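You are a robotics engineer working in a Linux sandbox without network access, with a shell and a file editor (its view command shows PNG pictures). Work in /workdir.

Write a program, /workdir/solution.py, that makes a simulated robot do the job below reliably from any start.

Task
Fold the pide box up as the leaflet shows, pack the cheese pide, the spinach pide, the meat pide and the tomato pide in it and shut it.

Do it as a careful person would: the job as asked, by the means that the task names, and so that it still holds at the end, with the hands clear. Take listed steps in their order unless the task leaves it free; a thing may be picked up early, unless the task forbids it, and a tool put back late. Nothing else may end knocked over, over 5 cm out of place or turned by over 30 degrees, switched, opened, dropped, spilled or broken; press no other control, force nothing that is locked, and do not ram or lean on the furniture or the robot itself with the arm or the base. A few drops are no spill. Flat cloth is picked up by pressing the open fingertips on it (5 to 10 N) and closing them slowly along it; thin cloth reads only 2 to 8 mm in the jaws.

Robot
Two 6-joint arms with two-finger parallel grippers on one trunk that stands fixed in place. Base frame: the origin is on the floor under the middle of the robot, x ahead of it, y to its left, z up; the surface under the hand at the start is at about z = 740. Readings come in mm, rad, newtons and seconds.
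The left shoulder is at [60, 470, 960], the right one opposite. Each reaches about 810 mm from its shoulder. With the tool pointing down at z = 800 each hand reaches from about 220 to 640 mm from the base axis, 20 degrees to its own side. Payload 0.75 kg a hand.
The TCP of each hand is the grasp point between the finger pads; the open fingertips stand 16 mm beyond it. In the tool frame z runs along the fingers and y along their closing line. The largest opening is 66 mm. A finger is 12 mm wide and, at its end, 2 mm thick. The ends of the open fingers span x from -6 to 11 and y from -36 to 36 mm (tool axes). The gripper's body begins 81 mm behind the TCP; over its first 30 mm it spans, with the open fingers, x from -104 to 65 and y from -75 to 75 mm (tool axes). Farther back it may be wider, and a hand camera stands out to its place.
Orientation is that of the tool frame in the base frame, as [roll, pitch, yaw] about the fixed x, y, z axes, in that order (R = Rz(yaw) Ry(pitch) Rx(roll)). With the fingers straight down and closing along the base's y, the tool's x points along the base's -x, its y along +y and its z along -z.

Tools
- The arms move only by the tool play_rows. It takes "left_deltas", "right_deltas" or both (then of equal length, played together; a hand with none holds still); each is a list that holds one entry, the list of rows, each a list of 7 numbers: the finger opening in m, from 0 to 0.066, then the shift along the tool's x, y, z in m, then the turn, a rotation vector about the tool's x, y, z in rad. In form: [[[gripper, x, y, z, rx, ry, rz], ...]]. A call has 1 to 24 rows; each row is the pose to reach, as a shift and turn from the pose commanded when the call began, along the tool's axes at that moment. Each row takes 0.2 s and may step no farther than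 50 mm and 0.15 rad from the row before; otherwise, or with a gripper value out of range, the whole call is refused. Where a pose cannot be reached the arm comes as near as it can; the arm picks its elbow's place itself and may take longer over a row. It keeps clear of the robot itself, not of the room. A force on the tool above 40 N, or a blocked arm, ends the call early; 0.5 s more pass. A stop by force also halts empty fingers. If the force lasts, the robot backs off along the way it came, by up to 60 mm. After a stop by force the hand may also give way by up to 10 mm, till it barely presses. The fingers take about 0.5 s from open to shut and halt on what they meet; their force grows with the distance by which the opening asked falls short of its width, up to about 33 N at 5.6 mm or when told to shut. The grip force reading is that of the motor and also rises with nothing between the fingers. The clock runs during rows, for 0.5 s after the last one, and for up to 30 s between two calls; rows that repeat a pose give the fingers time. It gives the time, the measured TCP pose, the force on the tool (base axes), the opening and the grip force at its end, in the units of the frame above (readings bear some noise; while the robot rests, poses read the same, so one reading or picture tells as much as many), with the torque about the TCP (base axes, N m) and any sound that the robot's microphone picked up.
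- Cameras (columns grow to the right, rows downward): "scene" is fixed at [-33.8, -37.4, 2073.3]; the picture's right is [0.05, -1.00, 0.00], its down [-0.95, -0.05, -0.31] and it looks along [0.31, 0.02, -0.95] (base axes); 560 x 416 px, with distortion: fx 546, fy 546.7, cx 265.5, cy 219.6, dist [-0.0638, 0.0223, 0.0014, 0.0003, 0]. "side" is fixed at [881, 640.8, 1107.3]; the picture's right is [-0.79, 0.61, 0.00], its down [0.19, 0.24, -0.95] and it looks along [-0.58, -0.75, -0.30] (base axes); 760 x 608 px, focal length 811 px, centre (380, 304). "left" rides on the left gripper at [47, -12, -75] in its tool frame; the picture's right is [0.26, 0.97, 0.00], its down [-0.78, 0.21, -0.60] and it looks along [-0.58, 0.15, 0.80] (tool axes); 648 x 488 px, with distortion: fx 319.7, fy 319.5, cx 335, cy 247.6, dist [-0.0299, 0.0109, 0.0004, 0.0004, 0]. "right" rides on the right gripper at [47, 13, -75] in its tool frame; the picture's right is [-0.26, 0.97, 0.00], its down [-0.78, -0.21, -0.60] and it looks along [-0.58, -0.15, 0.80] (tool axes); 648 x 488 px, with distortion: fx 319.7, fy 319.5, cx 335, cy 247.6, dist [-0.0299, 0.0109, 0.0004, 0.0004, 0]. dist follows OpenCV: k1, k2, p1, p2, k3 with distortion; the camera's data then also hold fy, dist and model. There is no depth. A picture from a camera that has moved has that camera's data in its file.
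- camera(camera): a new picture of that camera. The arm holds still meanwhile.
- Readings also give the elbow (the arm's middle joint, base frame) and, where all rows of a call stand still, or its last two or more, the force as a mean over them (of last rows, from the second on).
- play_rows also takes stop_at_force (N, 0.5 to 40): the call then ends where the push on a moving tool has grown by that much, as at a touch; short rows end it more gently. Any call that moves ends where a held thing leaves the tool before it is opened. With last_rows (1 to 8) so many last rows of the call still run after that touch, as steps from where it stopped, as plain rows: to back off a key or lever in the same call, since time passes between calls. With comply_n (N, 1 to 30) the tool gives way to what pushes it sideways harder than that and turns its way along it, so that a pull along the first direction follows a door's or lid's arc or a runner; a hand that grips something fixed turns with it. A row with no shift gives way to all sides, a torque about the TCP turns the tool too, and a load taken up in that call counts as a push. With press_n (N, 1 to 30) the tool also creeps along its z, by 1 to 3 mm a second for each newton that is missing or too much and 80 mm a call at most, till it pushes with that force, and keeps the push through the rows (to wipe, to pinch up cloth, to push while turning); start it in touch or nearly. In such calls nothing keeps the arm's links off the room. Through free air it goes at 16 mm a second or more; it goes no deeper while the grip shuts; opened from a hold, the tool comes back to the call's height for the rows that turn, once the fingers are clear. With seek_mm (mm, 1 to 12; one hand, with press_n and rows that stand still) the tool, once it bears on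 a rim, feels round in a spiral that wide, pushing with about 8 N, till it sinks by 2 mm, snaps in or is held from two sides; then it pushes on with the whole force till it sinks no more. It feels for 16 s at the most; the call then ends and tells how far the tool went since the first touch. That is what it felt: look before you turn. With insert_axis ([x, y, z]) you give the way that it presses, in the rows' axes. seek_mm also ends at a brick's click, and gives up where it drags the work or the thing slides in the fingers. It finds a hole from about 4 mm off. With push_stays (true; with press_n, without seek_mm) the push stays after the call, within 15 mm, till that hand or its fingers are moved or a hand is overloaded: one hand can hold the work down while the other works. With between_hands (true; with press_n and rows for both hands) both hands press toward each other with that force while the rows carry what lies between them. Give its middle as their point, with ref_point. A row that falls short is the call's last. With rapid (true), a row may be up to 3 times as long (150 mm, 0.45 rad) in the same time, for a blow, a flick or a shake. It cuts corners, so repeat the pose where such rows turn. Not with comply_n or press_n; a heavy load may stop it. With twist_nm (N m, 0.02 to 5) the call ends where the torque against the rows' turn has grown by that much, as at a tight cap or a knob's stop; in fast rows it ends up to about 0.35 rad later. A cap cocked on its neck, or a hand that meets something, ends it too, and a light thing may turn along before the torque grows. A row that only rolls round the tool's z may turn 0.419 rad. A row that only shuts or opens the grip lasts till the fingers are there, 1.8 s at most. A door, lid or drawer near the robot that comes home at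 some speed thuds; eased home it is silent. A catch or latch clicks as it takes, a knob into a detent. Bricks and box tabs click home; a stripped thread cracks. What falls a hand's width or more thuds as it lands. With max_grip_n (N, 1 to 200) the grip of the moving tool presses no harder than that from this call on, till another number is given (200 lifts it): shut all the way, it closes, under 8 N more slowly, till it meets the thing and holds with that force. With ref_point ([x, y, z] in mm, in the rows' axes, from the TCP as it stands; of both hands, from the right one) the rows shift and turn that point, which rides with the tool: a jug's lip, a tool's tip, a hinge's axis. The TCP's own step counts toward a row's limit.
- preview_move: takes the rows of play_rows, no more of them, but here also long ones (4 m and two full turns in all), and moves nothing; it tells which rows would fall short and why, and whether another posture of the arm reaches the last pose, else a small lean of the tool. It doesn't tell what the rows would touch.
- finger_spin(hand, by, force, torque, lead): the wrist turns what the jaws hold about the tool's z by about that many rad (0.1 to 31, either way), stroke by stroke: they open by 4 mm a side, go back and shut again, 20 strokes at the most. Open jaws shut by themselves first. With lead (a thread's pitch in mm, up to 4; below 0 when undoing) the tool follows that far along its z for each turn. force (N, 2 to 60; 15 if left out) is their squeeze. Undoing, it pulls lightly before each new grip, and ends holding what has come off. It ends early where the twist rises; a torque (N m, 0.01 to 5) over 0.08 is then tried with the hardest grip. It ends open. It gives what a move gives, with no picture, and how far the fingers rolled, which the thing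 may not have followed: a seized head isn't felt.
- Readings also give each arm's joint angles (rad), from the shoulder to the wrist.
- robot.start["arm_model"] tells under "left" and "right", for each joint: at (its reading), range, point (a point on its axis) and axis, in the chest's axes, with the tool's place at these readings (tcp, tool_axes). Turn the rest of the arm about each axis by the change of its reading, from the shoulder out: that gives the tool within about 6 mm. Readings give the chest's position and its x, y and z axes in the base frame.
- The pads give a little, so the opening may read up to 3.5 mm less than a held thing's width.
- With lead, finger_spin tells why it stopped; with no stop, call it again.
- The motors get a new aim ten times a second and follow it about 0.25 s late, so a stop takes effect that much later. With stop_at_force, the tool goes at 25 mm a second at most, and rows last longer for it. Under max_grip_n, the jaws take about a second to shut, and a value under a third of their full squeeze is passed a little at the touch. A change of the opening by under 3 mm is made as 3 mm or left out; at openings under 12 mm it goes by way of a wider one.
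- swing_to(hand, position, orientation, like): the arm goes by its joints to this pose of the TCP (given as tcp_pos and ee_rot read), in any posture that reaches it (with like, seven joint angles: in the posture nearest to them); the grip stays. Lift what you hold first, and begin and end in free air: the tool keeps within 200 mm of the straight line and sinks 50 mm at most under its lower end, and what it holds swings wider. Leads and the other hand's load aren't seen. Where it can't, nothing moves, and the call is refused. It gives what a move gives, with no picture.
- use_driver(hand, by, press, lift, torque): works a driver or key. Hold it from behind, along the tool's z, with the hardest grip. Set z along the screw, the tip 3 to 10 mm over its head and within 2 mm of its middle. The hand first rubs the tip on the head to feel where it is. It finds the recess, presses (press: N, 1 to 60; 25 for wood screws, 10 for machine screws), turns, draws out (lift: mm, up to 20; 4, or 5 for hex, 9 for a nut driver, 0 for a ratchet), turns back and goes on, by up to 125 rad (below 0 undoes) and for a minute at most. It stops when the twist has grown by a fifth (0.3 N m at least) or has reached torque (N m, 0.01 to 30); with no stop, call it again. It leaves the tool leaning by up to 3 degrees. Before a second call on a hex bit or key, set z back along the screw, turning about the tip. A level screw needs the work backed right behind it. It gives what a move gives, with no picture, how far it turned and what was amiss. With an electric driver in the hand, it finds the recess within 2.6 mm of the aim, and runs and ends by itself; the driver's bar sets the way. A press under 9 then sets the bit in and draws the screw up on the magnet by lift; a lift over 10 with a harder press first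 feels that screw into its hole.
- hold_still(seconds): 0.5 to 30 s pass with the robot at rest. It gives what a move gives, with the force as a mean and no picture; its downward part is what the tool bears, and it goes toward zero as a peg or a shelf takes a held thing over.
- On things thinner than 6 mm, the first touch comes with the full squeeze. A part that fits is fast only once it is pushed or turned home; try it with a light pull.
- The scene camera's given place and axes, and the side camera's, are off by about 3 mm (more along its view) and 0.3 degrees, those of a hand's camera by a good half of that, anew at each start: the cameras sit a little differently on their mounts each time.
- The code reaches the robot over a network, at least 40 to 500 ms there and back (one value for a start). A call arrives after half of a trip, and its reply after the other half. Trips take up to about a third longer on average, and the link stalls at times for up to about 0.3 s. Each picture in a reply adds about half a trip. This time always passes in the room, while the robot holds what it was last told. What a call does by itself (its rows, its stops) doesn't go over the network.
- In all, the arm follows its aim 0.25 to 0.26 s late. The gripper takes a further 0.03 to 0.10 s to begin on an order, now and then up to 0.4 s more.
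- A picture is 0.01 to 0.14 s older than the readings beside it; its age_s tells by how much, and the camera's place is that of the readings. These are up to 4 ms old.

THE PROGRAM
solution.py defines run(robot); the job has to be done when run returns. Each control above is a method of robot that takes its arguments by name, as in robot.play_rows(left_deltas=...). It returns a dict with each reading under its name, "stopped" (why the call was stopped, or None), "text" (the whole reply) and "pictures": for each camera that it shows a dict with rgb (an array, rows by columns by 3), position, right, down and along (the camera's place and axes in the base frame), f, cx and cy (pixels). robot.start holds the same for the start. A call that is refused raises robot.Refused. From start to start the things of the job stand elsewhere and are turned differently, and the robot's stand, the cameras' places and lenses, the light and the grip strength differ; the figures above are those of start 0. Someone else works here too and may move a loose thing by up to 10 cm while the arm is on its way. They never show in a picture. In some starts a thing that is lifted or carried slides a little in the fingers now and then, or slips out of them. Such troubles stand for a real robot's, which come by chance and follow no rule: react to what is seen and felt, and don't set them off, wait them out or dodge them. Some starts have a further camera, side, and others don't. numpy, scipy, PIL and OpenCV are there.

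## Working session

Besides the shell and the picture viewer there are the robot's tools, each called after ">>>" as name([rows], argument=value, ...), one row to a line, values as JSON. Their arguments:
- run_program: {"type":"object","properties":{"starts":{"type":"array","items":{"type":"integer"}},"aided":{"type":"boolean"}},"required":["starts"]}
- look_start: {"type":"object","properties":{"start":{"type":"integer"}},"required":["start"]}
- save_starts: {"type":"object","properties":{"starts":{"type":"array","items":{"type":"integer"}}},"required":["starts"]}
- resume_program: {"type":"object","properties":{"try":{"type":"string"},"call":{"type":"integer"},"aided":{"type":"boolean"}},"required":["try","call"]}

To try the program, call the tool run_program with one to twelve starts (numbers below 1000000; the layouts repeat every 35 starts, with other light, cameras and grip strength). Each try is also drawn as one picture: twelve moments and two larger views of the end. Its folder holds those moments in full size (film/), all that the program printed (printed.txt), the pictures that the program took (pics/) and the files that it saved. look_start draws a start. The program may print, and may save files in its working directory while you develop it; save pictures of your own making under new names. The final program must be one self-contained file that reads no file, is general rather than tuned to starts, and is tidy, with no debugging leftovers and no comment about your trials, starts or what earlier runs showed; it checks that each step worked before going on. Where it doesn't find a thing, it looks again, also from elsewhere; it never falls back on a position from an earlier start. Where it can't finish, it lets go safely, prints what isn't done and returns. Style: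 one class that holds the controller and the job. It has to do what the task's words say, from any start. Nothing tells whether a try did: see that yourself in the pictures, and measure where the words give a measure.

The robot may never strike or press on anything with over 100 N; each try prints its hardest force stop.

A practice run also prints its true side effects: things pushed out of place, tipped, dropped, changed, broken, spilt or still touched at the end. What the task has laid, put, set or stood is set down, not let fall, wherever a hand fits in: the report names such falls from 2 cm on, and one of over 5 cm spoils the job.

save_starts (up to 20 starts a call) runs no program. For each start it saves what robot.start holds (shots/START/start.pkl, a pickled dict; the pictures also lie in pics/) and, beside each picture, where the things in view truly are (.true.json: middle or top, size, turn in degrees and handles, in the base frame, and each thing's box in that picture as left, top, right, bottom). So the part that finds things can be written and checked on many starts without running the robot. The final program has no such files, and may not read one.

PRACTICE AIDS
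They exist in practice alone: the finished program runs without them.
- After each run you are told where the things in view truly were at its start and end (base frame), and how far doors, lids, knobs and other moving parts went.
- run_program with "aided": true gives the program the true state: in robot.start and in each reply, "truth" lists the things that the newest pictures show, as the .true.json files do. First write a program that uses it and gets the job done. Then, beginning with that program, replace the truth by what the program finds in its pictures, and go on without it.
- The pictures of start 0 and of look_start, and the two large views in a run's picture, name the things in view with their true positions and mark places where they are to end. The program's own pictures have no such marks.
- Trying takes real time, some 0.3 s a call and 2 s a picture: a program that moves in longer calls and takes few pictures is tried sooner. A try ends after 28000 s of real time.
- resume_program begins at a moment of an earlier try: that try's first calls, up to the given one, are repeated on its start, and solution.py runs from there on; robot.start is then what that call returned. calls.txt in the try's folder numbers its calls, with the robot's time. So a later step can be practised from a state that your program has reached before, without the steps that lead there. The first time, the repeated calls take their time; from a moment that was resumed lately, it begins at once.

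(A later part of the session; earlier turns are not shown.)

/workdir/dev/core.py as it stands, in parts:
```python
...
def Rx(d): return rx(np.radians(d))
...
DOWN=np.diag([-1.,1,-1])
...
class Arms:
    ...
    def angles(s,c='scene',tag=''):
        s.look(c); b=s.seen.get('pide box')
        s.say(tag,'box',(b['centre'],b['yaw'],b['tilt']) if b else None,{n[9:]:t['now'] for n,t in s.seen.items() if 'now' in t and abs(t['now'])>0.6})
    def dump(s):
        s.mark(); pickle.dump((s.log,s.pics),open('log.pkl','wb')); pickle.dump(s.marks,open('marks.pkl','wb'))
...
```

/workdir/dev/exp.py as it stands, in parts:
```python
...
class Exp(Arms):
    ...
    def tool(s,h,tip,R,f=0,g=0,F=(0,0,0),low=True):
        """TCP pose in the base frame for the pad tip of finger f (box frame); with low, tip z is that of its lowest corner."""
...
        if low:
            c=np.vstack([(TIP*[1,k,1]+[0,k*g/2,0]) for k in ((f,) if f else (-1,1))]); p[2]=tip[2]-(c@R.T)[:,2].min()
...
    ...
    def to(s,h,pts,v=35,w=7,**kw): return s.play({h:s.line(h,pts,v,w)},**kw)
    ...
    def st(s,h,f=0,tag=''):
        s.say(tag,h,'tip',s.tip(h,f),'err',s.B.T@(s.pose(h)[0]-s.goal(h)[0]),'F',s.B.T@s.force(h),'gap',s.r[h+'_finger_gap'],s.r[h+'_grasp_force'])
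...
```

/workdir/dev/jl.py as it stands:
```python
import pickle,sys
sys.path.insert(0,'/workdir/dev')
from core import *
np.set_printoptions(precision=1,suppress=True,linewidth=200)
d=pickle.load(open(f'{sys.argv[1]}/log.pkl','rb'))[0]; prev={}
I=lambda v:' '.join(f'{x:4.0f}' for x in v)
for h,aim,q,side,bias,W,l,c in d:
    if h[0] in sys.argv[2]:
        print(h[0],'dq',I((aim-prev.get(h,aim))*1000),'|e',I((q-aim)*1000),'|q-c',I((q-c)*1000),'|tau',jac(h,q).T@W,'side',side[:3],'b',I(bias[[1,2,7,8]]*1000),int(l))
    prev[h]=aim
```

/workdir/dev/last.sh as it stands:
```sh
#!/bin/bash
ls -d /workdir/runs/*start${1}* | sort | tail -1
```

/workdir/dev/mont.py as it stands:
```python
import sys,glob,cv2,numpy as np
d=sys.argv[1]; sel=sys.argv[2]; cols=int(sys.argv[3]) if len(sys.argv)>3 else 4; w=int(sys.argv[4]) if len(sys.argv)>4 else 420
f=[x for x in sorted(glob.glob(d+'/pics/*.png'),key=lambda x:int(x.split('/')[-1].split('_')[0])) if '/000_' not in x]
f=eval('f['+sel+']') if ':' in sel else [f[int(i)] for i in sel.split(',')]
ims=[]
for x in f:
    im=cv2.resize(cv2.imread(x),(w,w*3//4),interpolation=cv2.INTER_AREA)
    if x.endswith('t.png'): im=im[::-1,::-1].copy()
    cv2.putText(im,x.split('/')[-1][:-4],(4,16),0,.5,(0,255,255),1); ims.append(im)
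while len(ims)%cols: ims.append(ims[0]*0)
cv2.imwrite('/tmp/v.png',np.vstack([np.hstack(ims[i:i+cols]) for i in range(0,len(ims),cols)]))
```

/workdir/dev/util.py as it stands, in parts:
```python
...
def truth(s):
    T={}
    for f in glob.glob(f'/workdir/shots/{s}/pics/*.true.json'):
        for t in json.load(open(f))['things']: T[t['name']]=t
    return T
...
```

>>> resume_program(try="015_start25", call=17, aided=true)

```text
start 25: the program ran to its end; ended at 51 s after 19 calls; force stops 0; side effects: pide box is still touched; picture: runs/019_start25/film.png
truly, at the start (base frame, mm): pide box middle [354.0, -22.0, 741.0], turned 13.0 degrees; cheese pide middle [562.0, -204.0, 763.0], turned 90.0 degrees; pide box inside top [353.0, -21.0, 743.0], turned 13.0 degrees; spinach pide middle [569.0, -50.0, 762.0], turned 85.0 degrees; meat pide middle [576.0, 103.0, 762.0], turned 89.0 degrees; tomato pide middle [584.0, 257.0, 763.0], turned 84.0 degrees; pide box wall top middle [385.0, -157.0, 741.0], turned to -0.0 degrees (shut 90.0, open 0.0); pide box inner wall middle [392.0, -183.0, 741.0], turned to -0.0 degrees (shut 90.0, open 0.0); pide box front wall middle [379.0, -130.0, 741.0], turned to -0.0 degrees (shut 90.0, open 0.0); pide box left front ear middle [248.0, -163.0, 741.0], turned to -0.0 degrees (shut 90.0, open 0.0); pide box right front ear middle [511.0, -101.0, 741.0], turned to -0.0 degrees (shut 90.0, open 0.0); pide box left side middle [222.0, -53.0, 741.0], turned to 0.0 degrees (shut 90.0, open 0.0); pide box back wall middle [328.0, 86.0, 741.0], turned to -0.0 degrees (shut 90.0, open 0.0); pide box right side middle [486.0, 9.0, 741.0], turned to 0.0 degrees (shut 90.0, open 0.0); pide box lid middle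 [304.0, 188.0, 741.0], turned to 0.0 degrees (shut 90.0, open 0.0); pide box right back ear middle [460.0, 116.0, 741.0], turned to 0.0 degrees (shut 90.0, open 0.0)
truly, at the end (base frame, mm): pide box middle [318.0, 44.0, 741.0], turned 7.0 degrees; cheese pide middle [562.0, -204.0, 763.0], turned 90.0 degrees; pide box inside top [317.0, 45.0, 743.0], turned 7.0 degrees; spinach pide middle [569.0, -50.0, 762.0], turned 85.0 degrees; meat pide middle [576.0, 103.0, 762.0], turned 89.0 degrees; tomato pide middle [584.0, 257.0, 763.0], turned 84.0 degrees; pide box right side middle [452.0, 61.0, 742.0], turned to 0.2 degrees (shut 90.0, open 0.0); pide box right front ear middle [467.0, -50.0, 742.0], turned to -0.0 degrees (shut 90.0, open 0.0); pide box right back ear middle [438.0, 171.0, 742.0], turned to 0.2 degrees (shut 90.0, open 0.0); pide box back wall middle [303.0, 154.0, 742.0], turned to 0.1 degrees (shut 90.0, open 0.0); pide box wall top middle [335.0, -93.0, 742.0], turned to 0.0 degrees (shut 90.0, open 0.0); pide box front wall middle [332.0, -66.0, 742.0], turned to 0.1 degrees (shut 90.0, open 0.0); pide box inner wall middle [339.0, -120.0, 742.0], turned to -0.0 degrees (shut 90.0, open 0.0); pide board middle [573.0, 26.0, 746.0], turned 87.0 degrees; pide box right lid wing middle [414.0, 278.0, 742.0], turned to 0.2 degrees (shut 90.0, open 0.0); pide box lid middle [290.0, 258.0, 742.0], turned to -0.1 degrees (shut 90.0, open 0.0)
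truly, parts that move: pide box wall top turns from 90 (shut) to 0 (open) degrees: -0 at the start, -0 to -0 on the way, 0 at the end; pide box inner wall turns from 90 (shut) to 0 (open) degrees: -0 at the start, -0 to -0 on the way, -0 at the end; pide box front wall turns from 90 (shut) to 0 (open) degrees: -0 at the start, -0 to 0.1 on the way, 0.1 at the end; pide box left front ear turns from 90 (shut) to 0 (open) degrees: -0 at the start, -0 to -0 on the way, 0 at the end; pide box right front ear turns from 90 (shut) to 0 (open) degrees: -0 at the start, -0 to 4.4 on the way, -0 at the end; pide box left side turns from 90 (shut) to 0 (open) degrees: 0 at the start, 0 to 0.2 on the way, 0.2 at the end; pide box back wall turns from 90 (shut) to 0 (open) degrees: -0 at the start, -0 to 0.1 on the way, 0.1 at the end; pide box right side turns from 90 (shut) to 0 (open) degrees: 0 at the start, 0 to 0.3 on the way, 0.2 at the end
```

```bash
cd /workdir; cat $(dev/last.sh)/out.txt
```

```text
[21 34s] above left tip [67.59 31.28 10.06] err [-2.28  1.18 -3.02] F [-1.62  1.38  0.15] gap 10.1 0.0
[22 35s] press left tip [69.66 29.31  6.82] err [-0.35 -0.68  1.7 ] F [-2.63  3.38  3.04] gap 10.3 0.3
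[23 36s] press left tip [70.45 28.35  6.46] err [ 0.39 -1.57  4.32] F [-2.94  4.68  6.54] gap 10.3 0.7
[23 36s] dz 2.799174492254906
[24 37s] keep left tip [69.26 30.96  5.29] err [-0.81  0.92  0.19] F [ 4.85 -5.87  8.54] gap 10.1 0.1
[25 37s]  box ([319.0, 41.0, 741.0], 7.0, 0) {}
[26 40s] above right tip [ 129.94 -150.85    6.9 ] err [-1.   -0.68 -1.66] F [-2.75 -0.99 -0.99] gap 40.5 0.0
[27 41s] press right tip [ 130.34 -151.33    1.61] err [-0.58 -1.07  1.  ] F [-5.29 -3.55  2.91] gap 40.5 0.0
[28 42s] press right tip [ 130.85 -150.83    1.58] err [-0.12 -0.61  3.99] F [-5.64 -4.33  5.94] gap 40.5 0.4
[28 42s] dz -1.8063058546453021
[28 42s] MARK down 28
[30 44s]  right tip [ 129.96 -142.34    0.61] err [-1.    1.21  0.43] F [ -3.22 -14.77   5.73] gap 42.1 4.1
[31 46s]  right tip [ 130.9  -140.88    5.21] err [-0.27  2.65  0.97] F [  0.34 -11.47  -0.74] gap 42.3 4.5
[32 46s]  box ([318.0, 44.0, 741.0], 7.0, 0) {'right front ear': 4.4}
[33 48s]  right tip [ 120.66 -119.57   35.62] err [-10.13   6.91  -7.46] F [-2.95 -0.41 -0.66] gap 40.5 0.0
[34 48s]  box ([318.0, 44.0, 741.0], 7.0, 0) {}
[35 50s]  right tip [ 130.47 -135.11   52.28] err [-0.51  0.13  0.41] F [2.83 1.49 0.13] gap 40.5 0.0
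[36 50s]  box ([318.0, 44.0, 741.0], 7.0, 0) {}
[36 50s] MARK end 36
```

```bash
cd /workdir; cat > solution.py <<'E'
import sys; sys.path.insert(0,'/workdir/dev')
from exp import *
def run(robot):
    a=Exp(robot,resume=('019_start25','down'))
    try:
        L,Rr='left','right'
        R=Rx(28)@DOWN; g=40; f=-1; X=131
        E='right front ear'
        def arc(al,F,r=59.5,dz=0):
            c,s=np.cos(np.radians(al)),np.sin(np.radians(al)); return a.tool(Rr,[X,-83.1-r*c-1.5*s,1.45+r*s-1.5*c],R,f,g,(0,F*c,-F*s-dz))
        a.to(Rr,[arc(0,8,dz=7),arc(0,16,dz=6)],v=3,learn=False); a.st(Rr,f)
        a.to(Rr,[arc(0,14,dz=k) for k in (4,2,0)]+[arc(2,13),arc(4,12)],v=3,learn=False); a.st(Rr,f); a.angles(Rr)
        for al in (8,12,16,20,26,32,38,45):
            a.to(Rr,[arc(al,10)],v=7,learn=False); a.st(Rr,f); a.angles(Rr)
            if a.truth['pide box '+E]['now']<2: break
    finally: a.dump()
E
```

```text
(no output)
```

>>> resume_program(try="019_start25", call=28, aided=true)

```text
start 25: the program ran to its end; ended at 57 s after 19 calls; force stops 0; side effects: pide box is still touched; picture: runs/020_start25/film.png
truly, at the start (base frame, mm): pide box middle [354.0, -22.0, 741.0], turned 13.0 degrees; cheese pide middle [562.0, -204.0, 763.0], turned 90.0 degrees; pide box inside top [353.0, -21.0, 743.0], turned 13.0 degrees; spinach pide middle [569.0, -50.0, 762.0], turned 85.0 degrees; meat pide middle [576.0, 103.0, 762.0], turned 89.0 degrees; tomato pide middle [584.0, 257.0, 763.0], turned 84.0 degrees; pide box wall top middle [385.0, -157.0, 741.0], turned to -0.0 degrees (shut 90.0, open 0.0); pide box inner wall middle [392.0, -183.0, 741.0], turned to -0.0 degrees (shut 90.0, open 0.0); pide box front wall middle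 [379.0, -130.0, 741.0], turned to -0.0 degrees (shut 90.0, open 0.0); pide box left front ear middle [248.0, -163.0, 741.0], turned to -0.0 degrees (shut 90.0, open 0.0); pide box right front ear middle [511.0, -101.0, 741.0], turned to -0.0 degrees (shut 90.0, open 0.0); pide box left side middle [222.0, -53.0, 741.0], turned to 0.0 degrees (shut 90.0, open 0.0); pide box back wall middle [328.0, 86.0, 741.0], turned to -0.0 degrees (shut 90.0, open 0.0); pide box right side middle [486.0, 9.0, 741.0], turned to 0.0 degrees (shut 90.0, open 0.0); pide box lid middle [304.0, 188.0, 741.0], turned to 0.0 degrees (shut 90.0, open 0.0); pide box right back ear middle [460.0, 116.0, 741.0], turned to 0.0 degrees (shut 90.0, open 0.0)
truly, at the end (base frame, mm): pide box middle [318.0, 44.0, 741.0], turned 7.0 degrees; cheese pide middle [562.0, -204.0, 763.0], turned 90.0 degrees; pide box inside top [317.0, 46.0, 743.0], turned 7.0 degrees; spinach pide middle [569.0, -50.0, 762.0], turned 85.0 degrees; meat pide middle [576.0, 103.0, 762.0], turned 89.0 degrees; tomato pide middle [584.0, 257.0, 763.0], turned 84.0 degrees; pide box right front ear middle [467.0, -50.0, 743.0], turned to 3.1 degrees (shut 90.0, open 0.0); pide box right side middle [452.0, 62.0, 742.0], turned to 0.0 degrees (shut 90.0, open 0.0); pide box right back ear middle [438.0, 171.0, 742.0], turned to 0.2 degrees (shut 90.0, open 0.0); pide box back wall middle [303.0, 154.0, 741.0], turned to 0.0 degrees (shut 90.0, open 0.0); pide box front wall middle [332.0, -66.0, 742.0], turned to 0.0 degrees (shut 90.0, open 0.0); pide box wall top middle [336.0, -93.0, 742.0], turned to 0.0 degrees (shut 90.0, open 0.0); pide box inner wall middle [339.0, -120.0, 742.0], turned to -0.0 degrees (shut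 90.0, open 0.0); pide board middle [573.0, 26.0, 746.0], turned 87.0 degrees; pide box right lid wing middle [414.0, 278.0, 742.0], turned to 0.2 degrees (shut 90.0, open 0.0); pide box lid middle [289.0, 258.0, 742.0], turned to -0.0 degrees (shut 90.0, open 0.0)
truly, parts that move: pide box wall top turns from 90 (shut) to 0 (open) degrees: -0 at the start, -0 to -0 on the way, 0 at the end; pide box inner wall turns from 90 (shut) to 0 (open) degrees: -0 at the start, -0 to -0 on the way, -0 at the end; pide box front wall turns from 90 (shut) to 0 (open) degrees: -0 at the start, -0 to 0.1 on the way, 0 at the end; pide box left front ear turns from 90 (shut) to 0 (open) degrees: -0 at the start, -0 to -0 on the way, 0 at the end; pide box right front ear turns from 90 (shut) to 0 (open) degrees: -0 at the start, -0 to 17.1 on the way, 3.1 at the end; pide box left side turns from 90 (shut) to 0 (open) degrees: 0 at the start, 0 to 0.2 on the way, 0.2 at the end; pide box back wall turns from 90 (shut) to 0 (open) degrees: -0 at the start, -0 to 0.1 on the way, 0 at the end; pide box right side turns from 90 (shut) to 0 (open) degrees: 0 at the start, 0 to 0.2 on the way, 0 at the end
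```

```bash
cd /workdir; cat $(dev/last.sh)/out.txt; python3 dev/jl.py $(dev/last.sh) r; python3 dev/mont.py $(dev/last.sh) -4: 4 480
```

```text
[29 44s]  right tip [ 129.88 -143.04    0.42] err [-1.09  0.52  0.25] F [ -1.94 -14.81   6.22] gap 42.1 3.6
[30 45s]  right tip [ 130.24 -141.49    4.62] err [-0.77  2.    0.3 ] F [ -0.32 -10.56  -0.6 ] gap 42.1 4.3
[31 45s]  box ([318.0, 43.0, 741.0], 7.0, 0) {'right front ear': 3.7}
[32 47s]  right tip [ 130.6  -140.75    9.32] err [-0.46  2.22  0.86] F [ 0.86 -7.82 -0.29] gap 41.9 3.1
[33 47s]  box ([318.0, 44.0, 741.0], 7.0, 0) {'right front ear': 9.3}
[34 48s]  right tip [ 130.97 -139.4    14.04] err [-0.07  2.82  1.41] F [ 2.15 -6.04  0.02] gap 41.6 3.4
[35 48s]  box ([318.0, 44.0, 741.0], 7.0, 0) {'right front ear': 13.1}
[36 49s]  right tip [ 131.21 -138.44   18.17] err [0.16 2.78 1.44] F [-0.58 -7.1  -0.07] gap 41.4 2.4
[37 49s]  box ([318.0, 44.0, 741.0], 7.0, 0) {'right front ear': 17.1}
[38 51s]  right tip [ 129.62 -134.35   22.84] err [-1.46  5.2   1.95] F [ 1.51 -1.66 -0.39] gap 40.5 0.1
[39 51s]  box ([318.0, 44.0, 741.0], 7.0, 0) {'right front ear': 3.1}
[40 52s]  right tip [ 121.82 -124.21   25.94] err [-9.24 12.97 -0.71] F [ 0.27 -0.1  -0.14] gap 40.5 0.1
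[41 52s]  box ([318.0, 44.0, 741.0], 7.0, 0) {'right front ear': 3.1}
[42 53s]  right tip [ 120.41 -124.2    28.94] err [-10.4   10.3   -3.33] F [-1.81 -1.46 -1.05] gap 40.5 0.1
[43 53s]  box ([318.0, 44.0, 741.0], 7.0, 0) {'right front ear': 3.1}
[44 55s]  right tip [ 120.21 -121.55   31.44] err [-10.54   9.54  -6.04] F [-2.16 -0.68 -0.11] gap 40.5 0.0
[45 55s]  box ([318.0, 44.0, 741.0], 7.0, 0) {'right front ear': 3.1}
[46 56s]  right tip [ 121.6  -118.92   37.81] err [-9.23  7.62 -5.28] F [-3.33 -2.68  0.51] gap 40.5 0.0
[47 56s]  box ([318.0, 44.0, 741.0], 7.0, 0) {'right front ear': 3.1}
[47 56s] MARK end 47
r dq    0    0    0    0    0    0 |e    2   -1    0   -2    3    2 |q-c  -44   -9    5  -32    9    0 |tau [-6.1 -2.4  1.  -1.7  0.7 -0.1] side [ 1.  1. -0.] b    8    1   -2   -1 0
r dq    0   -8    1   -4    6    6 |e    4    3   -6   -1    7    0 |q-c  -31   47    5  -24    7   -4 |tau [-4.7  2.   2.  -1.6 -0.1 -0.1] side [ 1.  -1.  -0.4] b    8    1   -2   -1 0
r dq    1   -8   -0   -4    6    7 |e    3    2   -8    4    7   -4 |q-c  -26   44    2  -15    8   -8 |tau [-3.9  1.4  1.1 -1.2 -0.3 -0. ] side [ 1.  -1.  -0.5] b    8    1   -2   -1 0
r dq    1   -7   -1   -4    7    7 |e    4    0   -6    2    2    3 |q-c  -25   40    4  -16    3   -1 |tau [-3.6  0.9  0.4 -0.9 -0.6  0. ] side [ 1.  -1.  -0.8] b    8    1   -2   -1 0
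r dq    2   -7   -2   -5    7    8 |e    4   -0   -4    4   -0    1 |q-c  -25   39    8  -13   -0   -3 |tau [-3.1  1.4  1.3 -1.  -0.  -0.1] side [ 1. -1. -1.] b    8    1   -2   -1 0
r dq    2   -6   -3   -5    7    9 |e    7   -1   -2    9   -2   -1 |q-c  -21   36    8   -7   -2   -5 |tau [-1.4  0.9  0.1 -0.3 -0.4  0. ] side [ 1. -1. -1.] b    8    1   -2   -1 0
r dq    4   -8   -7   -7   11   14 |e   24    1    5   19   -8   -5 |q-c   -3   37   14    5   -8   -9 |tau [-0.3  0.8  0.2 -0.1 -0.3  0. ] side [ 1. -1. -1.] b    8    1   -2   -1 0
r dq    5   -6  -10   -8   11   15 |e   23    5    5   11   -1    3 |q-c   -2   38   13   -1   -1   -1 |tau [-0.1  1.8  1.3 -0.3  0.2  0. ] side [ 1. -1. -1.] b    8    1   -2   -1 0
r dq    6   -4  -12   -8   11   16 |e   20    8    9   14   -5   -2 |q-c   -4   39   16    4   -5   -6 |tau [ 0.4  1.2  1.  -0.1  0.2 -0. ] side [ 1. -1. -1.] b    8    1   -2   -1 0
r dq    8   -2  -17   -9   13   20 |e   19    9    3    5    3    0 |q-c   -3   18    9   -2    2   -4 |tau [-0.1  0.6  1.2 -0.2  0.6  0. ] side [ 1.  -0.1 -1. ] b    8    1   -2   -1 0
```

View /tmp/v.png

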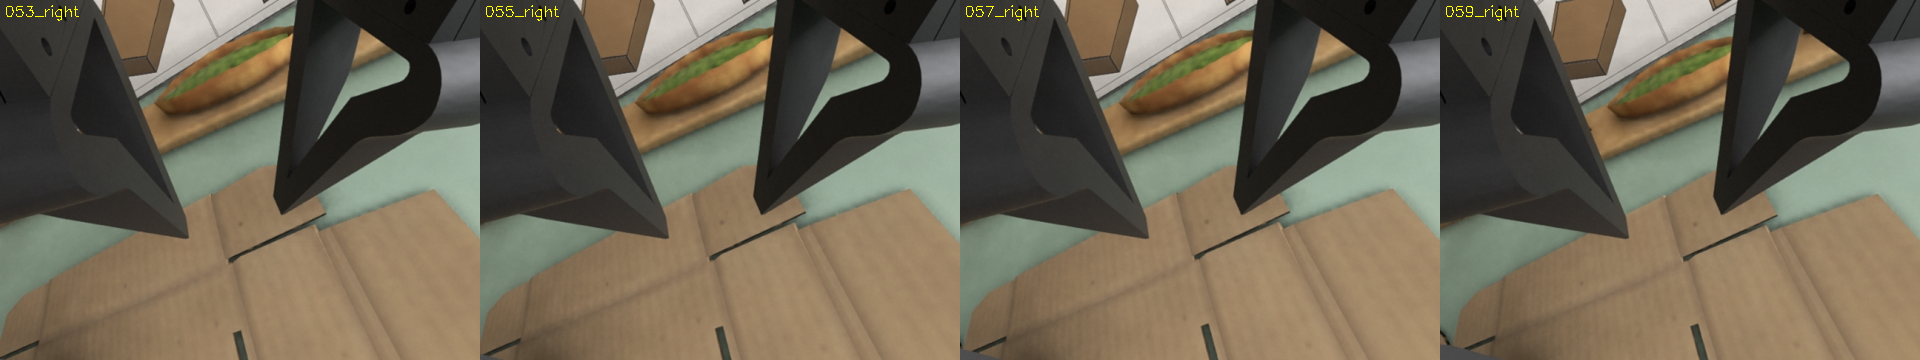

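```bash
cd /workdir; cat dev/core.py; cat dev/exp.py; cat solution.py; cat dev/last.sh dev/mont.py
```

```text
import numpy as np, time, pickle, cv2, copy
from scipy.spatial.transform import Rotation as Rot
np.set_printoptions(precision=1,suppress=True,linewidth=200)
HANDS=('left','right')
def vec(*a): return np.array(a,float)
def rx(a): c,s=np.cos(a),np.sin(a); return np.array([[1,0,0],[0,c,-s],[0,s,c]])
def ry(a): c,s=np.cos(a),np.sin(a); return np.array([[c,0,s],[0,1,0],[-s,0,c]])
def rz(a): c,s=np.cos(a),np.sin(a); return np.array([[c,-s,0],[s,c,0],[0,0,1]])
def Rx(d): return rx(np.radians(d))
def Ry(d): return ry(np.radians(d))
def Rz(d): return rz(np.radians(d))
def rotvec(R): return Rot.from_matrix(R).as_rotvec()
def turn(v): return cv2.Rodrigues(np.asarray(v,float))[0]
def wrap(a): return (a+np.pi)%(2*np.pi)-np.pi
DOWN=np.diag([-1.,1,-1])
SHOULDER={'left':vec(60,470,960),'right':vec(60,-470,960)}
SIGN={'left':vec(-1,1,1,-1,1,-1),'right':vec(1,1,1,1,1,1)}
UPPER=vec(59.55,0,300); L1=np.hypot(300,59.55); A1=np.arctan2(59.55,300); L2=300.; L3=199.7
def slack(h,q):
    """Sag and half dead band of each joint."""
    p,R,ax,pt=frames(h,q); e,w=pt[2],pt[3]
    t=sum(np.cross(c-pt[0],[0,0,-m])@ax[1] for c,m in ((pt[0]*.2+e*.8,.00785),((e+w)/2,.00883),(w+R[:,2]*80,.00883)))
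    return vec(0,2.17*t-9,0.5,0,1,0)/1000,vec(2.8,6.9+1.71*abs(t),7.8,2.5,4.7,2.5)/1000
def frames(h,q):
    R1=rz(q[0]); R2=R1@ry(q[1]); e=SHOULDER[h]+R2@UPPER; R3=R2@ry(q[2]); w=e+R3[:,2]*L2
    R4=R3@rz(q[3]); R6=R4@ry(q[4])@rz(q[5])
    return w+R6[:,2]*L3,R6,np.array([[0,0,1],R1[:,1],R1[:,1],R3[:,2],R4[:,1],R6[:,2]]),np.array([SHOULDER[h],SHOULDER[h],e,w,w,w])
def fk(h,q): return frames(h,q)[:2]
def ik(h,p,R):
    w=p-R[:,2]*L3-SHOULDER[h]; q1=np.arctan2(w[1],w[0]); r=np.hypot(w[0],w[1])
    c=(r*r+w[2]**2-L1*L1-L2*L2)/(2*L1*L2)
    if abs(c)>1: return None
    b=np.arccos(c); q2=np.arctan2(r,w[2])-np.arctan2(L2*np.sin(b),L1+L2*np.cos(b))-A1; q3=b+A1
    M=(rz(q1)@ry(q2+q3)).T@R
    return vec(q1,q2,q3,np.arctan2(M[1,2],M[0,2]),np.arccos(np.clip(M[2,2],-1,1)),np.arctan2(M[2,1],-M[2,0]))
KP=vec(170,280,330,60,150,15)
RUB=vec(0.15,0.7,1.2,0.18,0.35,0.02)
def jac(h,q):
    p,R,ax,pt=frames(h,q); return np.vstack([np.cross(ax,p-pt).T/1000,ax.T])
class Arms:
    def __init__(s,robot):
        s.robot=robot; s.marks={}; s.r=robot.start; s.log=[]; s.pics=[]; s.n=0; s.out=open('out.txt','w',buffering=1)
        if 'left_joint angles' not in s.r: return
        s.cmd={h:(s.read_pose(h)[0]+[0,0,3],DOWN) for h in HANDS}
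        s.aim={h:s.joints(h) for h in HANDS}; s.side={h:np.zeros(6) for h in HANDS}; s.bias={h:np.zeros(12) for h in HANDS}
        s.cov={h:np.diag(np.r_[[.005]*3,[.003]*3,[.001,.005,.004,.002,.002,.001],[.001,.003,.002,.001,.001,.001]]**2) for h in HANDS}
        s.gap={h:66. for h in HANDS}; s.off={h:np.zeros(6) for h in HANDS}; s.load={h:np.zeros(3) for h in HANDS}; s.way={h:np.zeros(6) for h in HANDS}
        s.truth={t['name']:t for t in (s.r.get('truth') or [])}
    def say(s,*a): print(f'[{s.n} {s.r["time_s"]:.0f}s]',*a,file=s.out)
    def read_pose(s,h): return np.array(s.r[h+'_tcp_pos']),Rot.from_euler('xyz',s.r[h+'_ee_rot']).as_matrix()
    def joints(s,h): return np.array(s.r[h+'_joint angles'])[[0,1,3,4,5,6]]*SIGN[h]
    def force(s,h):
        """Force on the fingertips, with the joints' friction taken out."""
        J=jac(h,s.joints(h)); t=J.T@np.r_[s.r[h+'_wrist_force'],s.r[h+'_torque']]+RUB*s.way[h]; w=1/(RUB*.4+.1)
        return np.linalg.lstsq(J[:3].T*w[:,None],t*w,rcond=None)[0]
    def error(s,h,q): return s.off[h]
    def true_fk(s,h,q): return fk(h,q+s.error(h,q))
    def true_ik(s,h,p,R):
        q=ik(h,p,R)
        if q is None: raise ValueError(f'{h} cannot reach {p}')
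        return q-s.error(h,q-s.error(h,q))
    def pose(s,h):
        q=s.joints(h); p,R=s.true_fk(h,q); return p+s.read_pose(h)[0]-fk(h,q)[0],R
    def goal(s,h): return s.true_fk(h,s.aim[h])
    def give(s,h,q,F): return jac(h,q)[:3].T@F/KP
    def play(s,paths,learn=True,hold=0,**kw):
        """paths: hand -> [(joints, gap, force)], played together."""
        n=max(len(p) for p in paths.values()); seq={}; start={h:s.joints(h) for h in paths}
        for h,p in paths.items():
            p=list(p)+[p[-1]]*(n-len(p)+hold); seq[h]=[]; last=s.aim[h]; s.side[h]=np.zeros(6)
            for q,g,F in p:
                give=s.give(h,q,F); c=q+give; step=np.clip((q-last)/0.002,-1,1)
                if step.any() or not s.side[h].any(): s.side[h]=step+(1-abs(step))*np.clip(give/0.008,-1,1)
                last=q
                sag,band=slack(h,q); c=c-sag-s.bias[h][:6]+(band+s.bias[h][6:])*s.side[h]; c[2]=max(c[2],0.3)
                seq[h].append((*fk(h,c),g))
            s.aim[h],s.gap[h],s.load[h]=p[-1]
        rows={h:[] for h in seq}; last={h:s.cmd[h] for h in seq}
        for i in range(n+hold):
            d={h:(seq[h][i][0]-last[h][0],rotvec(last[h][1].T@seq[h][i][1])) for h in seq}
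            m=int(max(1,max(np.ceil(max(np.linalg.norm(a)/49,np.linalg.norm(b)/0.147)) for a,b in d.values())))
            for h in seq:
                rows[h]+=[(last[h][0]+d[h][0]*(k+1)/m,last[h][1]@turn(d[h][1]*(k+1)/m),seq[h][i][2]) for k in range(m)]; last[h]=seq[h][i][:2]
        n=len(next(iter(rows.values()))); per=int(np.ceil(n/np.ceil(n/24)))
        for i in range(0,n,per):
            a={}
            for h,p in rows.items():
                p0,R0=s.cmd[h]
                a[h+'_deltas']=[[[float(np.clip(g,0,66))/1000,*(R0.T@(q-p0)/1000),*rotvec(R0.T@R)] for q,R,g in p[i:i+per]]]
                s.cmd[h]=p[i:i+per][-1][:2]
                F=np.eye(18); F[:3,3:6]=np.cross(np.eye(3),s.cmd[h][0]-p0).T/1000; s.cov[h]=F@s.cov[h]@F.T
            s.r=s.robot.play_rows(**a,**kw); s.n+=1
            extra=[l for l in s.r['text'].split('\n') if not l.split(':')[0] in s.r and 'allow a turn' not in l and 'stops so far' not in l]
            if extra or s.r['stopped']: s.say('   !!',s.r['stopped'],extra)
            if s.r['stopped'] or 'out of reach' in s.r['text']:
                for h in rows:
                    s.cmd[h]=s.read_pose(h); s.aim[h]=s.joints(h); s.side[h]=np.zeros(6); s.load[h]=np.zeros(3)
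                    s.cov[h][:6,:6]+=np.diag([.005]*3+[.015]*3)**2
                return False
        for h in rows:
            q=s.joints(h); moved=np.abs(q-start[h]); s.way[h]=np.where(moved>0.002,s.side[h],s.way[h]*(s.way[h]*s.side[h]>0))
            s.log.append((h,s.aim[h].copy(),q,s.side[h].copy(),s.bias[h].copy(),np.r_[s.r[h+'_wrist_force'],s.r[h+'_torque']],learn,ik(h,*s.cmd[h])))
            if learn and s.aim[h][2]>0.5 and not s.load[h].any(): s.learn(h,q,moved)
        return True
    def learn(s,h,q,moved):
        P=s.cov[h]; P[6:12,6:12]+=np.diag(vec(.5,2,2,.5,1,.5)/1000)**2*min(1,moved[:3].max()/.3)
        H=np.c_[np.linalg.inv(jac(h,q)),np.eye(6),-np.diag(s.side[h])]
        noise=np.where((moved>.004)&(abs(s.side[h])>.99),vec(1.5,1.5,2,3,2.5,3),vec(4,20,10,5,6,5))/1000
        K=P@H.T@np.linalg.inv(H@P@H.T+np.diag(noise**2)); x=K@(q-s.aim[h]); s.cov[h]=P-K@H@P
        s.cmd[h]=(s.cmd[h][0]+x[:3]*1000,turn(x[3:6])@s.cmd[h][1]); s.bias[h]=s.bias[h]+x[6:]
    def line(s,h,pts,v=35,w=7):
        """pts: [(position, orientation, gap, force)], None keeps; straight tool paths, v mm and w degrees a row."""
        p0,R0=s.goal(h); g0=s.gap[h]; F0=s.load[h]; out=[]
        for p,R,g,*F in pts:
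            p=p0 if p is None else np.array(p,float); R=R0 if R is None else R; g=g0 if g is None else g; F=np.array(F[0],float) if F else np.zeros(3)
            d=rotvec(R0.T@R); n=int(max(1,np.ceil(np.linalg.norm(p-p0)/v),np.ceil(np.degrees(np.linalg.norm(d))/w),np.ceil(np.linalg.norm(F-F0)/5)))
            out+=[(s.true_ik(h,p0+(p-p0)*t,R0@turn(d*t)),g0+(g-g0)*t,F0+(F-F0)*t) for t in np.arange(1,n+1)/n]
            p0,R0,g0,F0=p,R,g,F
        return out
    def jline(s,h,p,R,g=None,F=None,v=40):
        q0=s.aim[h]; q=s.true_ik(h,np.array(p,float),R); p0,R0=s.goal(h)
        n=int(max(1,np.ceil(np.linalg.norm(p-p0)/v),np.ceil(np.abs(q-q0).max()/0.125)))
        return [(q0+(q-q0)*(i+1)/n,s.gap[h] if g is None else g,np.zeros(3)) for i in range(n)]
    def go(s,h,p,R=None,g=None,v=35,w=7,**kw): return s.play({h:s.line(h,[(p,R,g)],v,w)},**kw)
    def show(s,h,tag=''):
        p,R=s.pose(h); c,C=s.goal(h)
        s.say(tag,h,'goal',c,'d',p-c,'rot',np.degrees(rotvec(R@C.T)),'F',s.force(h),'gap',s.r[h+'_finger_gap'],'gf',s.r[h+'_grasp_force'])
    def look(s,c):
        r=s.robot.camera(camera=c); s.n+=1
        s.seen={t['name']:t for t in (r.get('truth') or [])}; s.truth.update(s.seen)
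        p=r['pictures'][c]; p['name']=c; p['q']={h:s.joints(h) for h in HANDS}; p['tool']={h:s.read_pose(h) for h in HANDS}; p['side']={h:s.side[h].copy() for h in HANDS}
        p['gap']={h:s.r[h+'_finger_gap'] for h in HANDS}; p['truth']=s.seen; p['n']=s.n
        s.pics.append(p); return p
    def angles(s,c='scene',tag=''):
        s.look(c); b=s.seen.get('pide box')
        s.say(tag,'box',(b['centre'],b['yaw'],b['tilt']) if b else None,{n[9:]:t['now'] for n,t in s.seen.items() if 'now' in t and abs(t['now'])>0.6})
    def dump(s):
        s.mark(); pickle.dump((s.log,s.pics),open('log.pkl','wb')); pickle.dump(s.marks,open('marks.pkl','wb'))
    def mark(s,name='end'):
        s.marks[name]=copy.deepcopy({k:v for k,v in s.__dict__.items() if k not in ('robot','log','pics','out','marks','r')}|{'r':{k:v for k,v in s.r.items() if k!='pictures'}}); s.say('MARK',name,s.n)
    def resume(s,run,name='end'):
        s.__dict__.update(pickle.load(open(f'/workdir/runs/{run}/marks.pkl','rb'))[name])
from core import *
from util import boxpose
OFF={25:{'left':[-49,-7,16,73,-76,108],'right':[-17,13,-17,10,45,-27]}}
TIP=np.array([[-4,0,16],[6,0,16],[-4,1.5,16],[6,1.5,16]])
class Exp(Arms):
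    def __init__(s,robot,start=25,resume=None):
        super().__init__(robot)
        if resume: return s.resume(*resume)
        s.off={h:np.array(OFF[start][h])/1000 for h in HANDS}; s.dz={h:0. for h in HANDS}
        s.setbox()
    def setbox(s):
        o,y=boxpose(s.truth) if not any(abs(t.get('now',0))>1 for t in s.truth.values()) else (s.truth['pide box']['centre'][:2],s.truth['pide box']['yaw'])
        s.o=vec(*o,740); s.B=Rz(y)
    def tool(s,h,tip,R,f=0,g=0,F=(0,0,0),low=True):
        """TCP pose in the base frame for the pad tip of finger f (box frame); with low, tip z is that of its lowest corner."""
        loc=vec(1,f*g/2,16); p=np.array(tip,float)-R@loc
        if low:
            c=np.vstack([(TIP*[1,k,1]+[0,k*g/2,0]) for k in ((f,) if f else (-1,1))]); p[2]=tip[2]-(c@R.T)[:,2].min()
        return s.o+s.B@p+[0,0,s.dz[h]],s.B@R,g,s.B@np.array(F,float)
    def tip(s,h,f=0):
        p,R=s.pose(h); return s.B.T@(p+R@vec(1,f*s.r[h+'_finger_gap']/2,16)-s.o)-[0,0,s.dz[h]]
    def to(s,h,pts,v=35,w=7,**kw): return s.play({h:s.line(h,pts,v,w)},**kw)
    def fly(s,h,pt): s.play({h:s.jline(h,*pt)})
    def st(s,h,f=0,tag=''):
        s.say(tag,h,'tip',s.tip(h,f),'err',s.B.T@(s.pose(h)[0]-s.goal(h)[0]),'F',s.B.T@s.force(h),'gap',s.r[h+'_finger_gap'],s.r[h+'_grasp_force'])
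    def press(s,h,tip,R,f=0,g=0,force=6,keep=0):
        tip=np.array(tip,float)
        s.to(h,[s.tool(h,tip+[0,0,14],R,f,g),s.tool(h,tip+[0,0,8],R,f,g)],v=20); s.st(h,f,'above'); d=-3.; F0=s.force(h)[2]
        while True:
            d+=3
            s.to(h,[s.tool(h,tip-[0,0,d],R,f,g)],v=5,learn=False); s.st(h,f,'press')
            if s.force(h)[2]-F0>force or d>14: break
        s.dz[h]+=s.pose(h)[0][2]-s.tool(h,tip,R,f,g)[0][2]; s.say('dz',s.dz[h])
        if keep: s.to(h,[s.tool(h,tip,R,f,g,(0,0,-keep))],learn=False); s.st(h,f,'keep')
        else: s.aim[h]=s.true_ik(h,*s.tool(h,tip,R,f,g)[:2]); s.load[h]=vec(0,0,-6)
    def drag(s,spots,o,yaw,F=8,v=8):
        """spots: hand -> (tip, R, f, g) in the box frame; the hands already press there."""
        o0,y0=s.o.copy(),np.degrees(np.arctan2(s.B[1,0],s.B[0,0])); n=int(np.ceil(max(np.linalg.norm(vec(*o,740)-o0),abs(yaw-y0)*3)/v)); P={h:[] for h in spots}
        for t in np.arange(1,n+1)/n:
            s.o=o0+(vec(*o,740)-o0)*t; s.B=Rz(y0+(yaw-y0)*t)
            for h,sp in spots.items():
                p,R,g,f=s.tool(h,*sp,F=(0,0,-F)); P[h].append((s.true_ik(h,p,R),g,f))
        s.play(P,learn=False)
    def up(s,h,d=40): s.to(h,[(s.goal(h)[0],None,None),(s.goal(h)[0]+[0,0,d],None,None)],v=20)
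    def pin(s,h,panel,ang,xy,R,g,F=(0,0,0),z=0):
        """TCP at a point of a panel, orientation given in the panel's flat frame."""
        t,M=place(panel,ang); return s.o+s.B@(t+M@vec(*xy,1.45+z))+[0,0,s.dz[h]],s.B@M@R,g,s.B@np.array(F,float)
HINGE={'right side':(None,111.5,0,(0,-1,0)),'left side':(None,-111.5,0,(0,1,0)),
 'right front ear':('right side',0,-83.1,(-1,0,0)),'left front ear':('left side',0,-83.1,(-1,0,0)),
 'right back ear':('right side',0,83.3,(1,0,0)),'left back ear':('left side',0,83.3,(1,0,0)),
 'front wall':(None,0,-86.5,(-1,0,0)),'wall top':('front wall',0,-134.4,(-1,0,0)),'inner wall':('wall top',0,-141.2,(-1,0,0)),
 'back wall':(None,0,86.7,(1,0,0)),'lid':('back wall',0,134.7,(1,0,0)),'lid flap':('lid',0,297.7,(1,0,0)),
 'right lid wing':('lid',107,0,(0,-1,0)),'left lid wing':('lid',-107,0,(0,1,0))}
def place(n,ang):
    if n is None: return np.zeros(3),np.eye(3)
    par,x,y,ax=HINGE[n]; t,M=place(par,ang); R=turn(np.radians(ang.get(n,0))*vec(*ax)); c=vec(x,y,1.45)
    return t+M@(c-R@c),M@R
def at(n,ang,x,y,z=0):
    t,M=place(n,ang); return t+M@vec(x,y,1.45+z)
import sys; sys.path.insert(0,'/workdir/dev')
from exp import *
def run(robot):
    a=Exp(robot,resume=('019_start25','down'))
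    try:
        L,Rr='left','right'
        R=Rx(28)@DOWN; g=40; f=-1; X=131
        E='right front ear'
        def arc(al,F,r=59.5,dz=0):
            c,s=np.cos(np.radians(al)),np.sin(np.radians(al)); return a.tool(Rr,[X,-83.1-r*c-1.5*s,1.45+r*s-1.5*c],R,f,g,(0,F*c,-F*s-dz))
        a.to(Rr,[arc(0,8,dz=7),arc(0,16,dz=6)],v=3,learn=False); a.st(Rr,f)
        a.to(Rr,[arc(0,14,dz=k) for k in (4,2,0)]+[arc(2,13),arc(4,12)],v=3,learn=False); a.st(Rr,f); a.angles(Rr)
        for al in (8,12,16,20,26,32,38,45):
            a.to(Rr,[arc(al,10)],v=7,learn=False); a.st(Rr,f); a.angles(Rr)
            if a.truth['pide box '+E]['now']<2: break
    finally: a.dump()
#!/bin/bash
ls -d /workdir/runs/*start${1}* | sort | tail -1
import sys,glob,cv2,numpy as np
d=sys.argv[1]; sel=sys.argv[2]; cols=int(sys.argv[3]) if len(sys.argv)>3 else 4; w=int(sys.argv[4]) if len(sys.argv)>4 else 420
f=[x for x in sorted(glob.glob(d+'/pics/*.png'),key=lambda x:int(x.split('/')[-1].split('_')[0])) if '/000_' not in x]
f=eval('f['+sel+']') if ':' in sel else [f[int(i)] for i in sel.split(',')]
ims=[]
for x in f:
    im=cv2.resize(cv2.imread(x),(w,w*3//4),interpolation=cv2.INTER_AREA)
    if x.endswith('t.png'): im=im[::-1,::-1].copy()
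    cv2.putText(im,x.split('/')[-1][:-4],(4,16),0,.5,(0,255,255),1); ims.append(im)
while len(ims)%cols: ims.append(ims[0]*0)
cv2.imwrite('/tmp/v.png',np.vstack([np.hstack(ims[i:i+cols]) for i in range(0,len(ims),cols)]))
```

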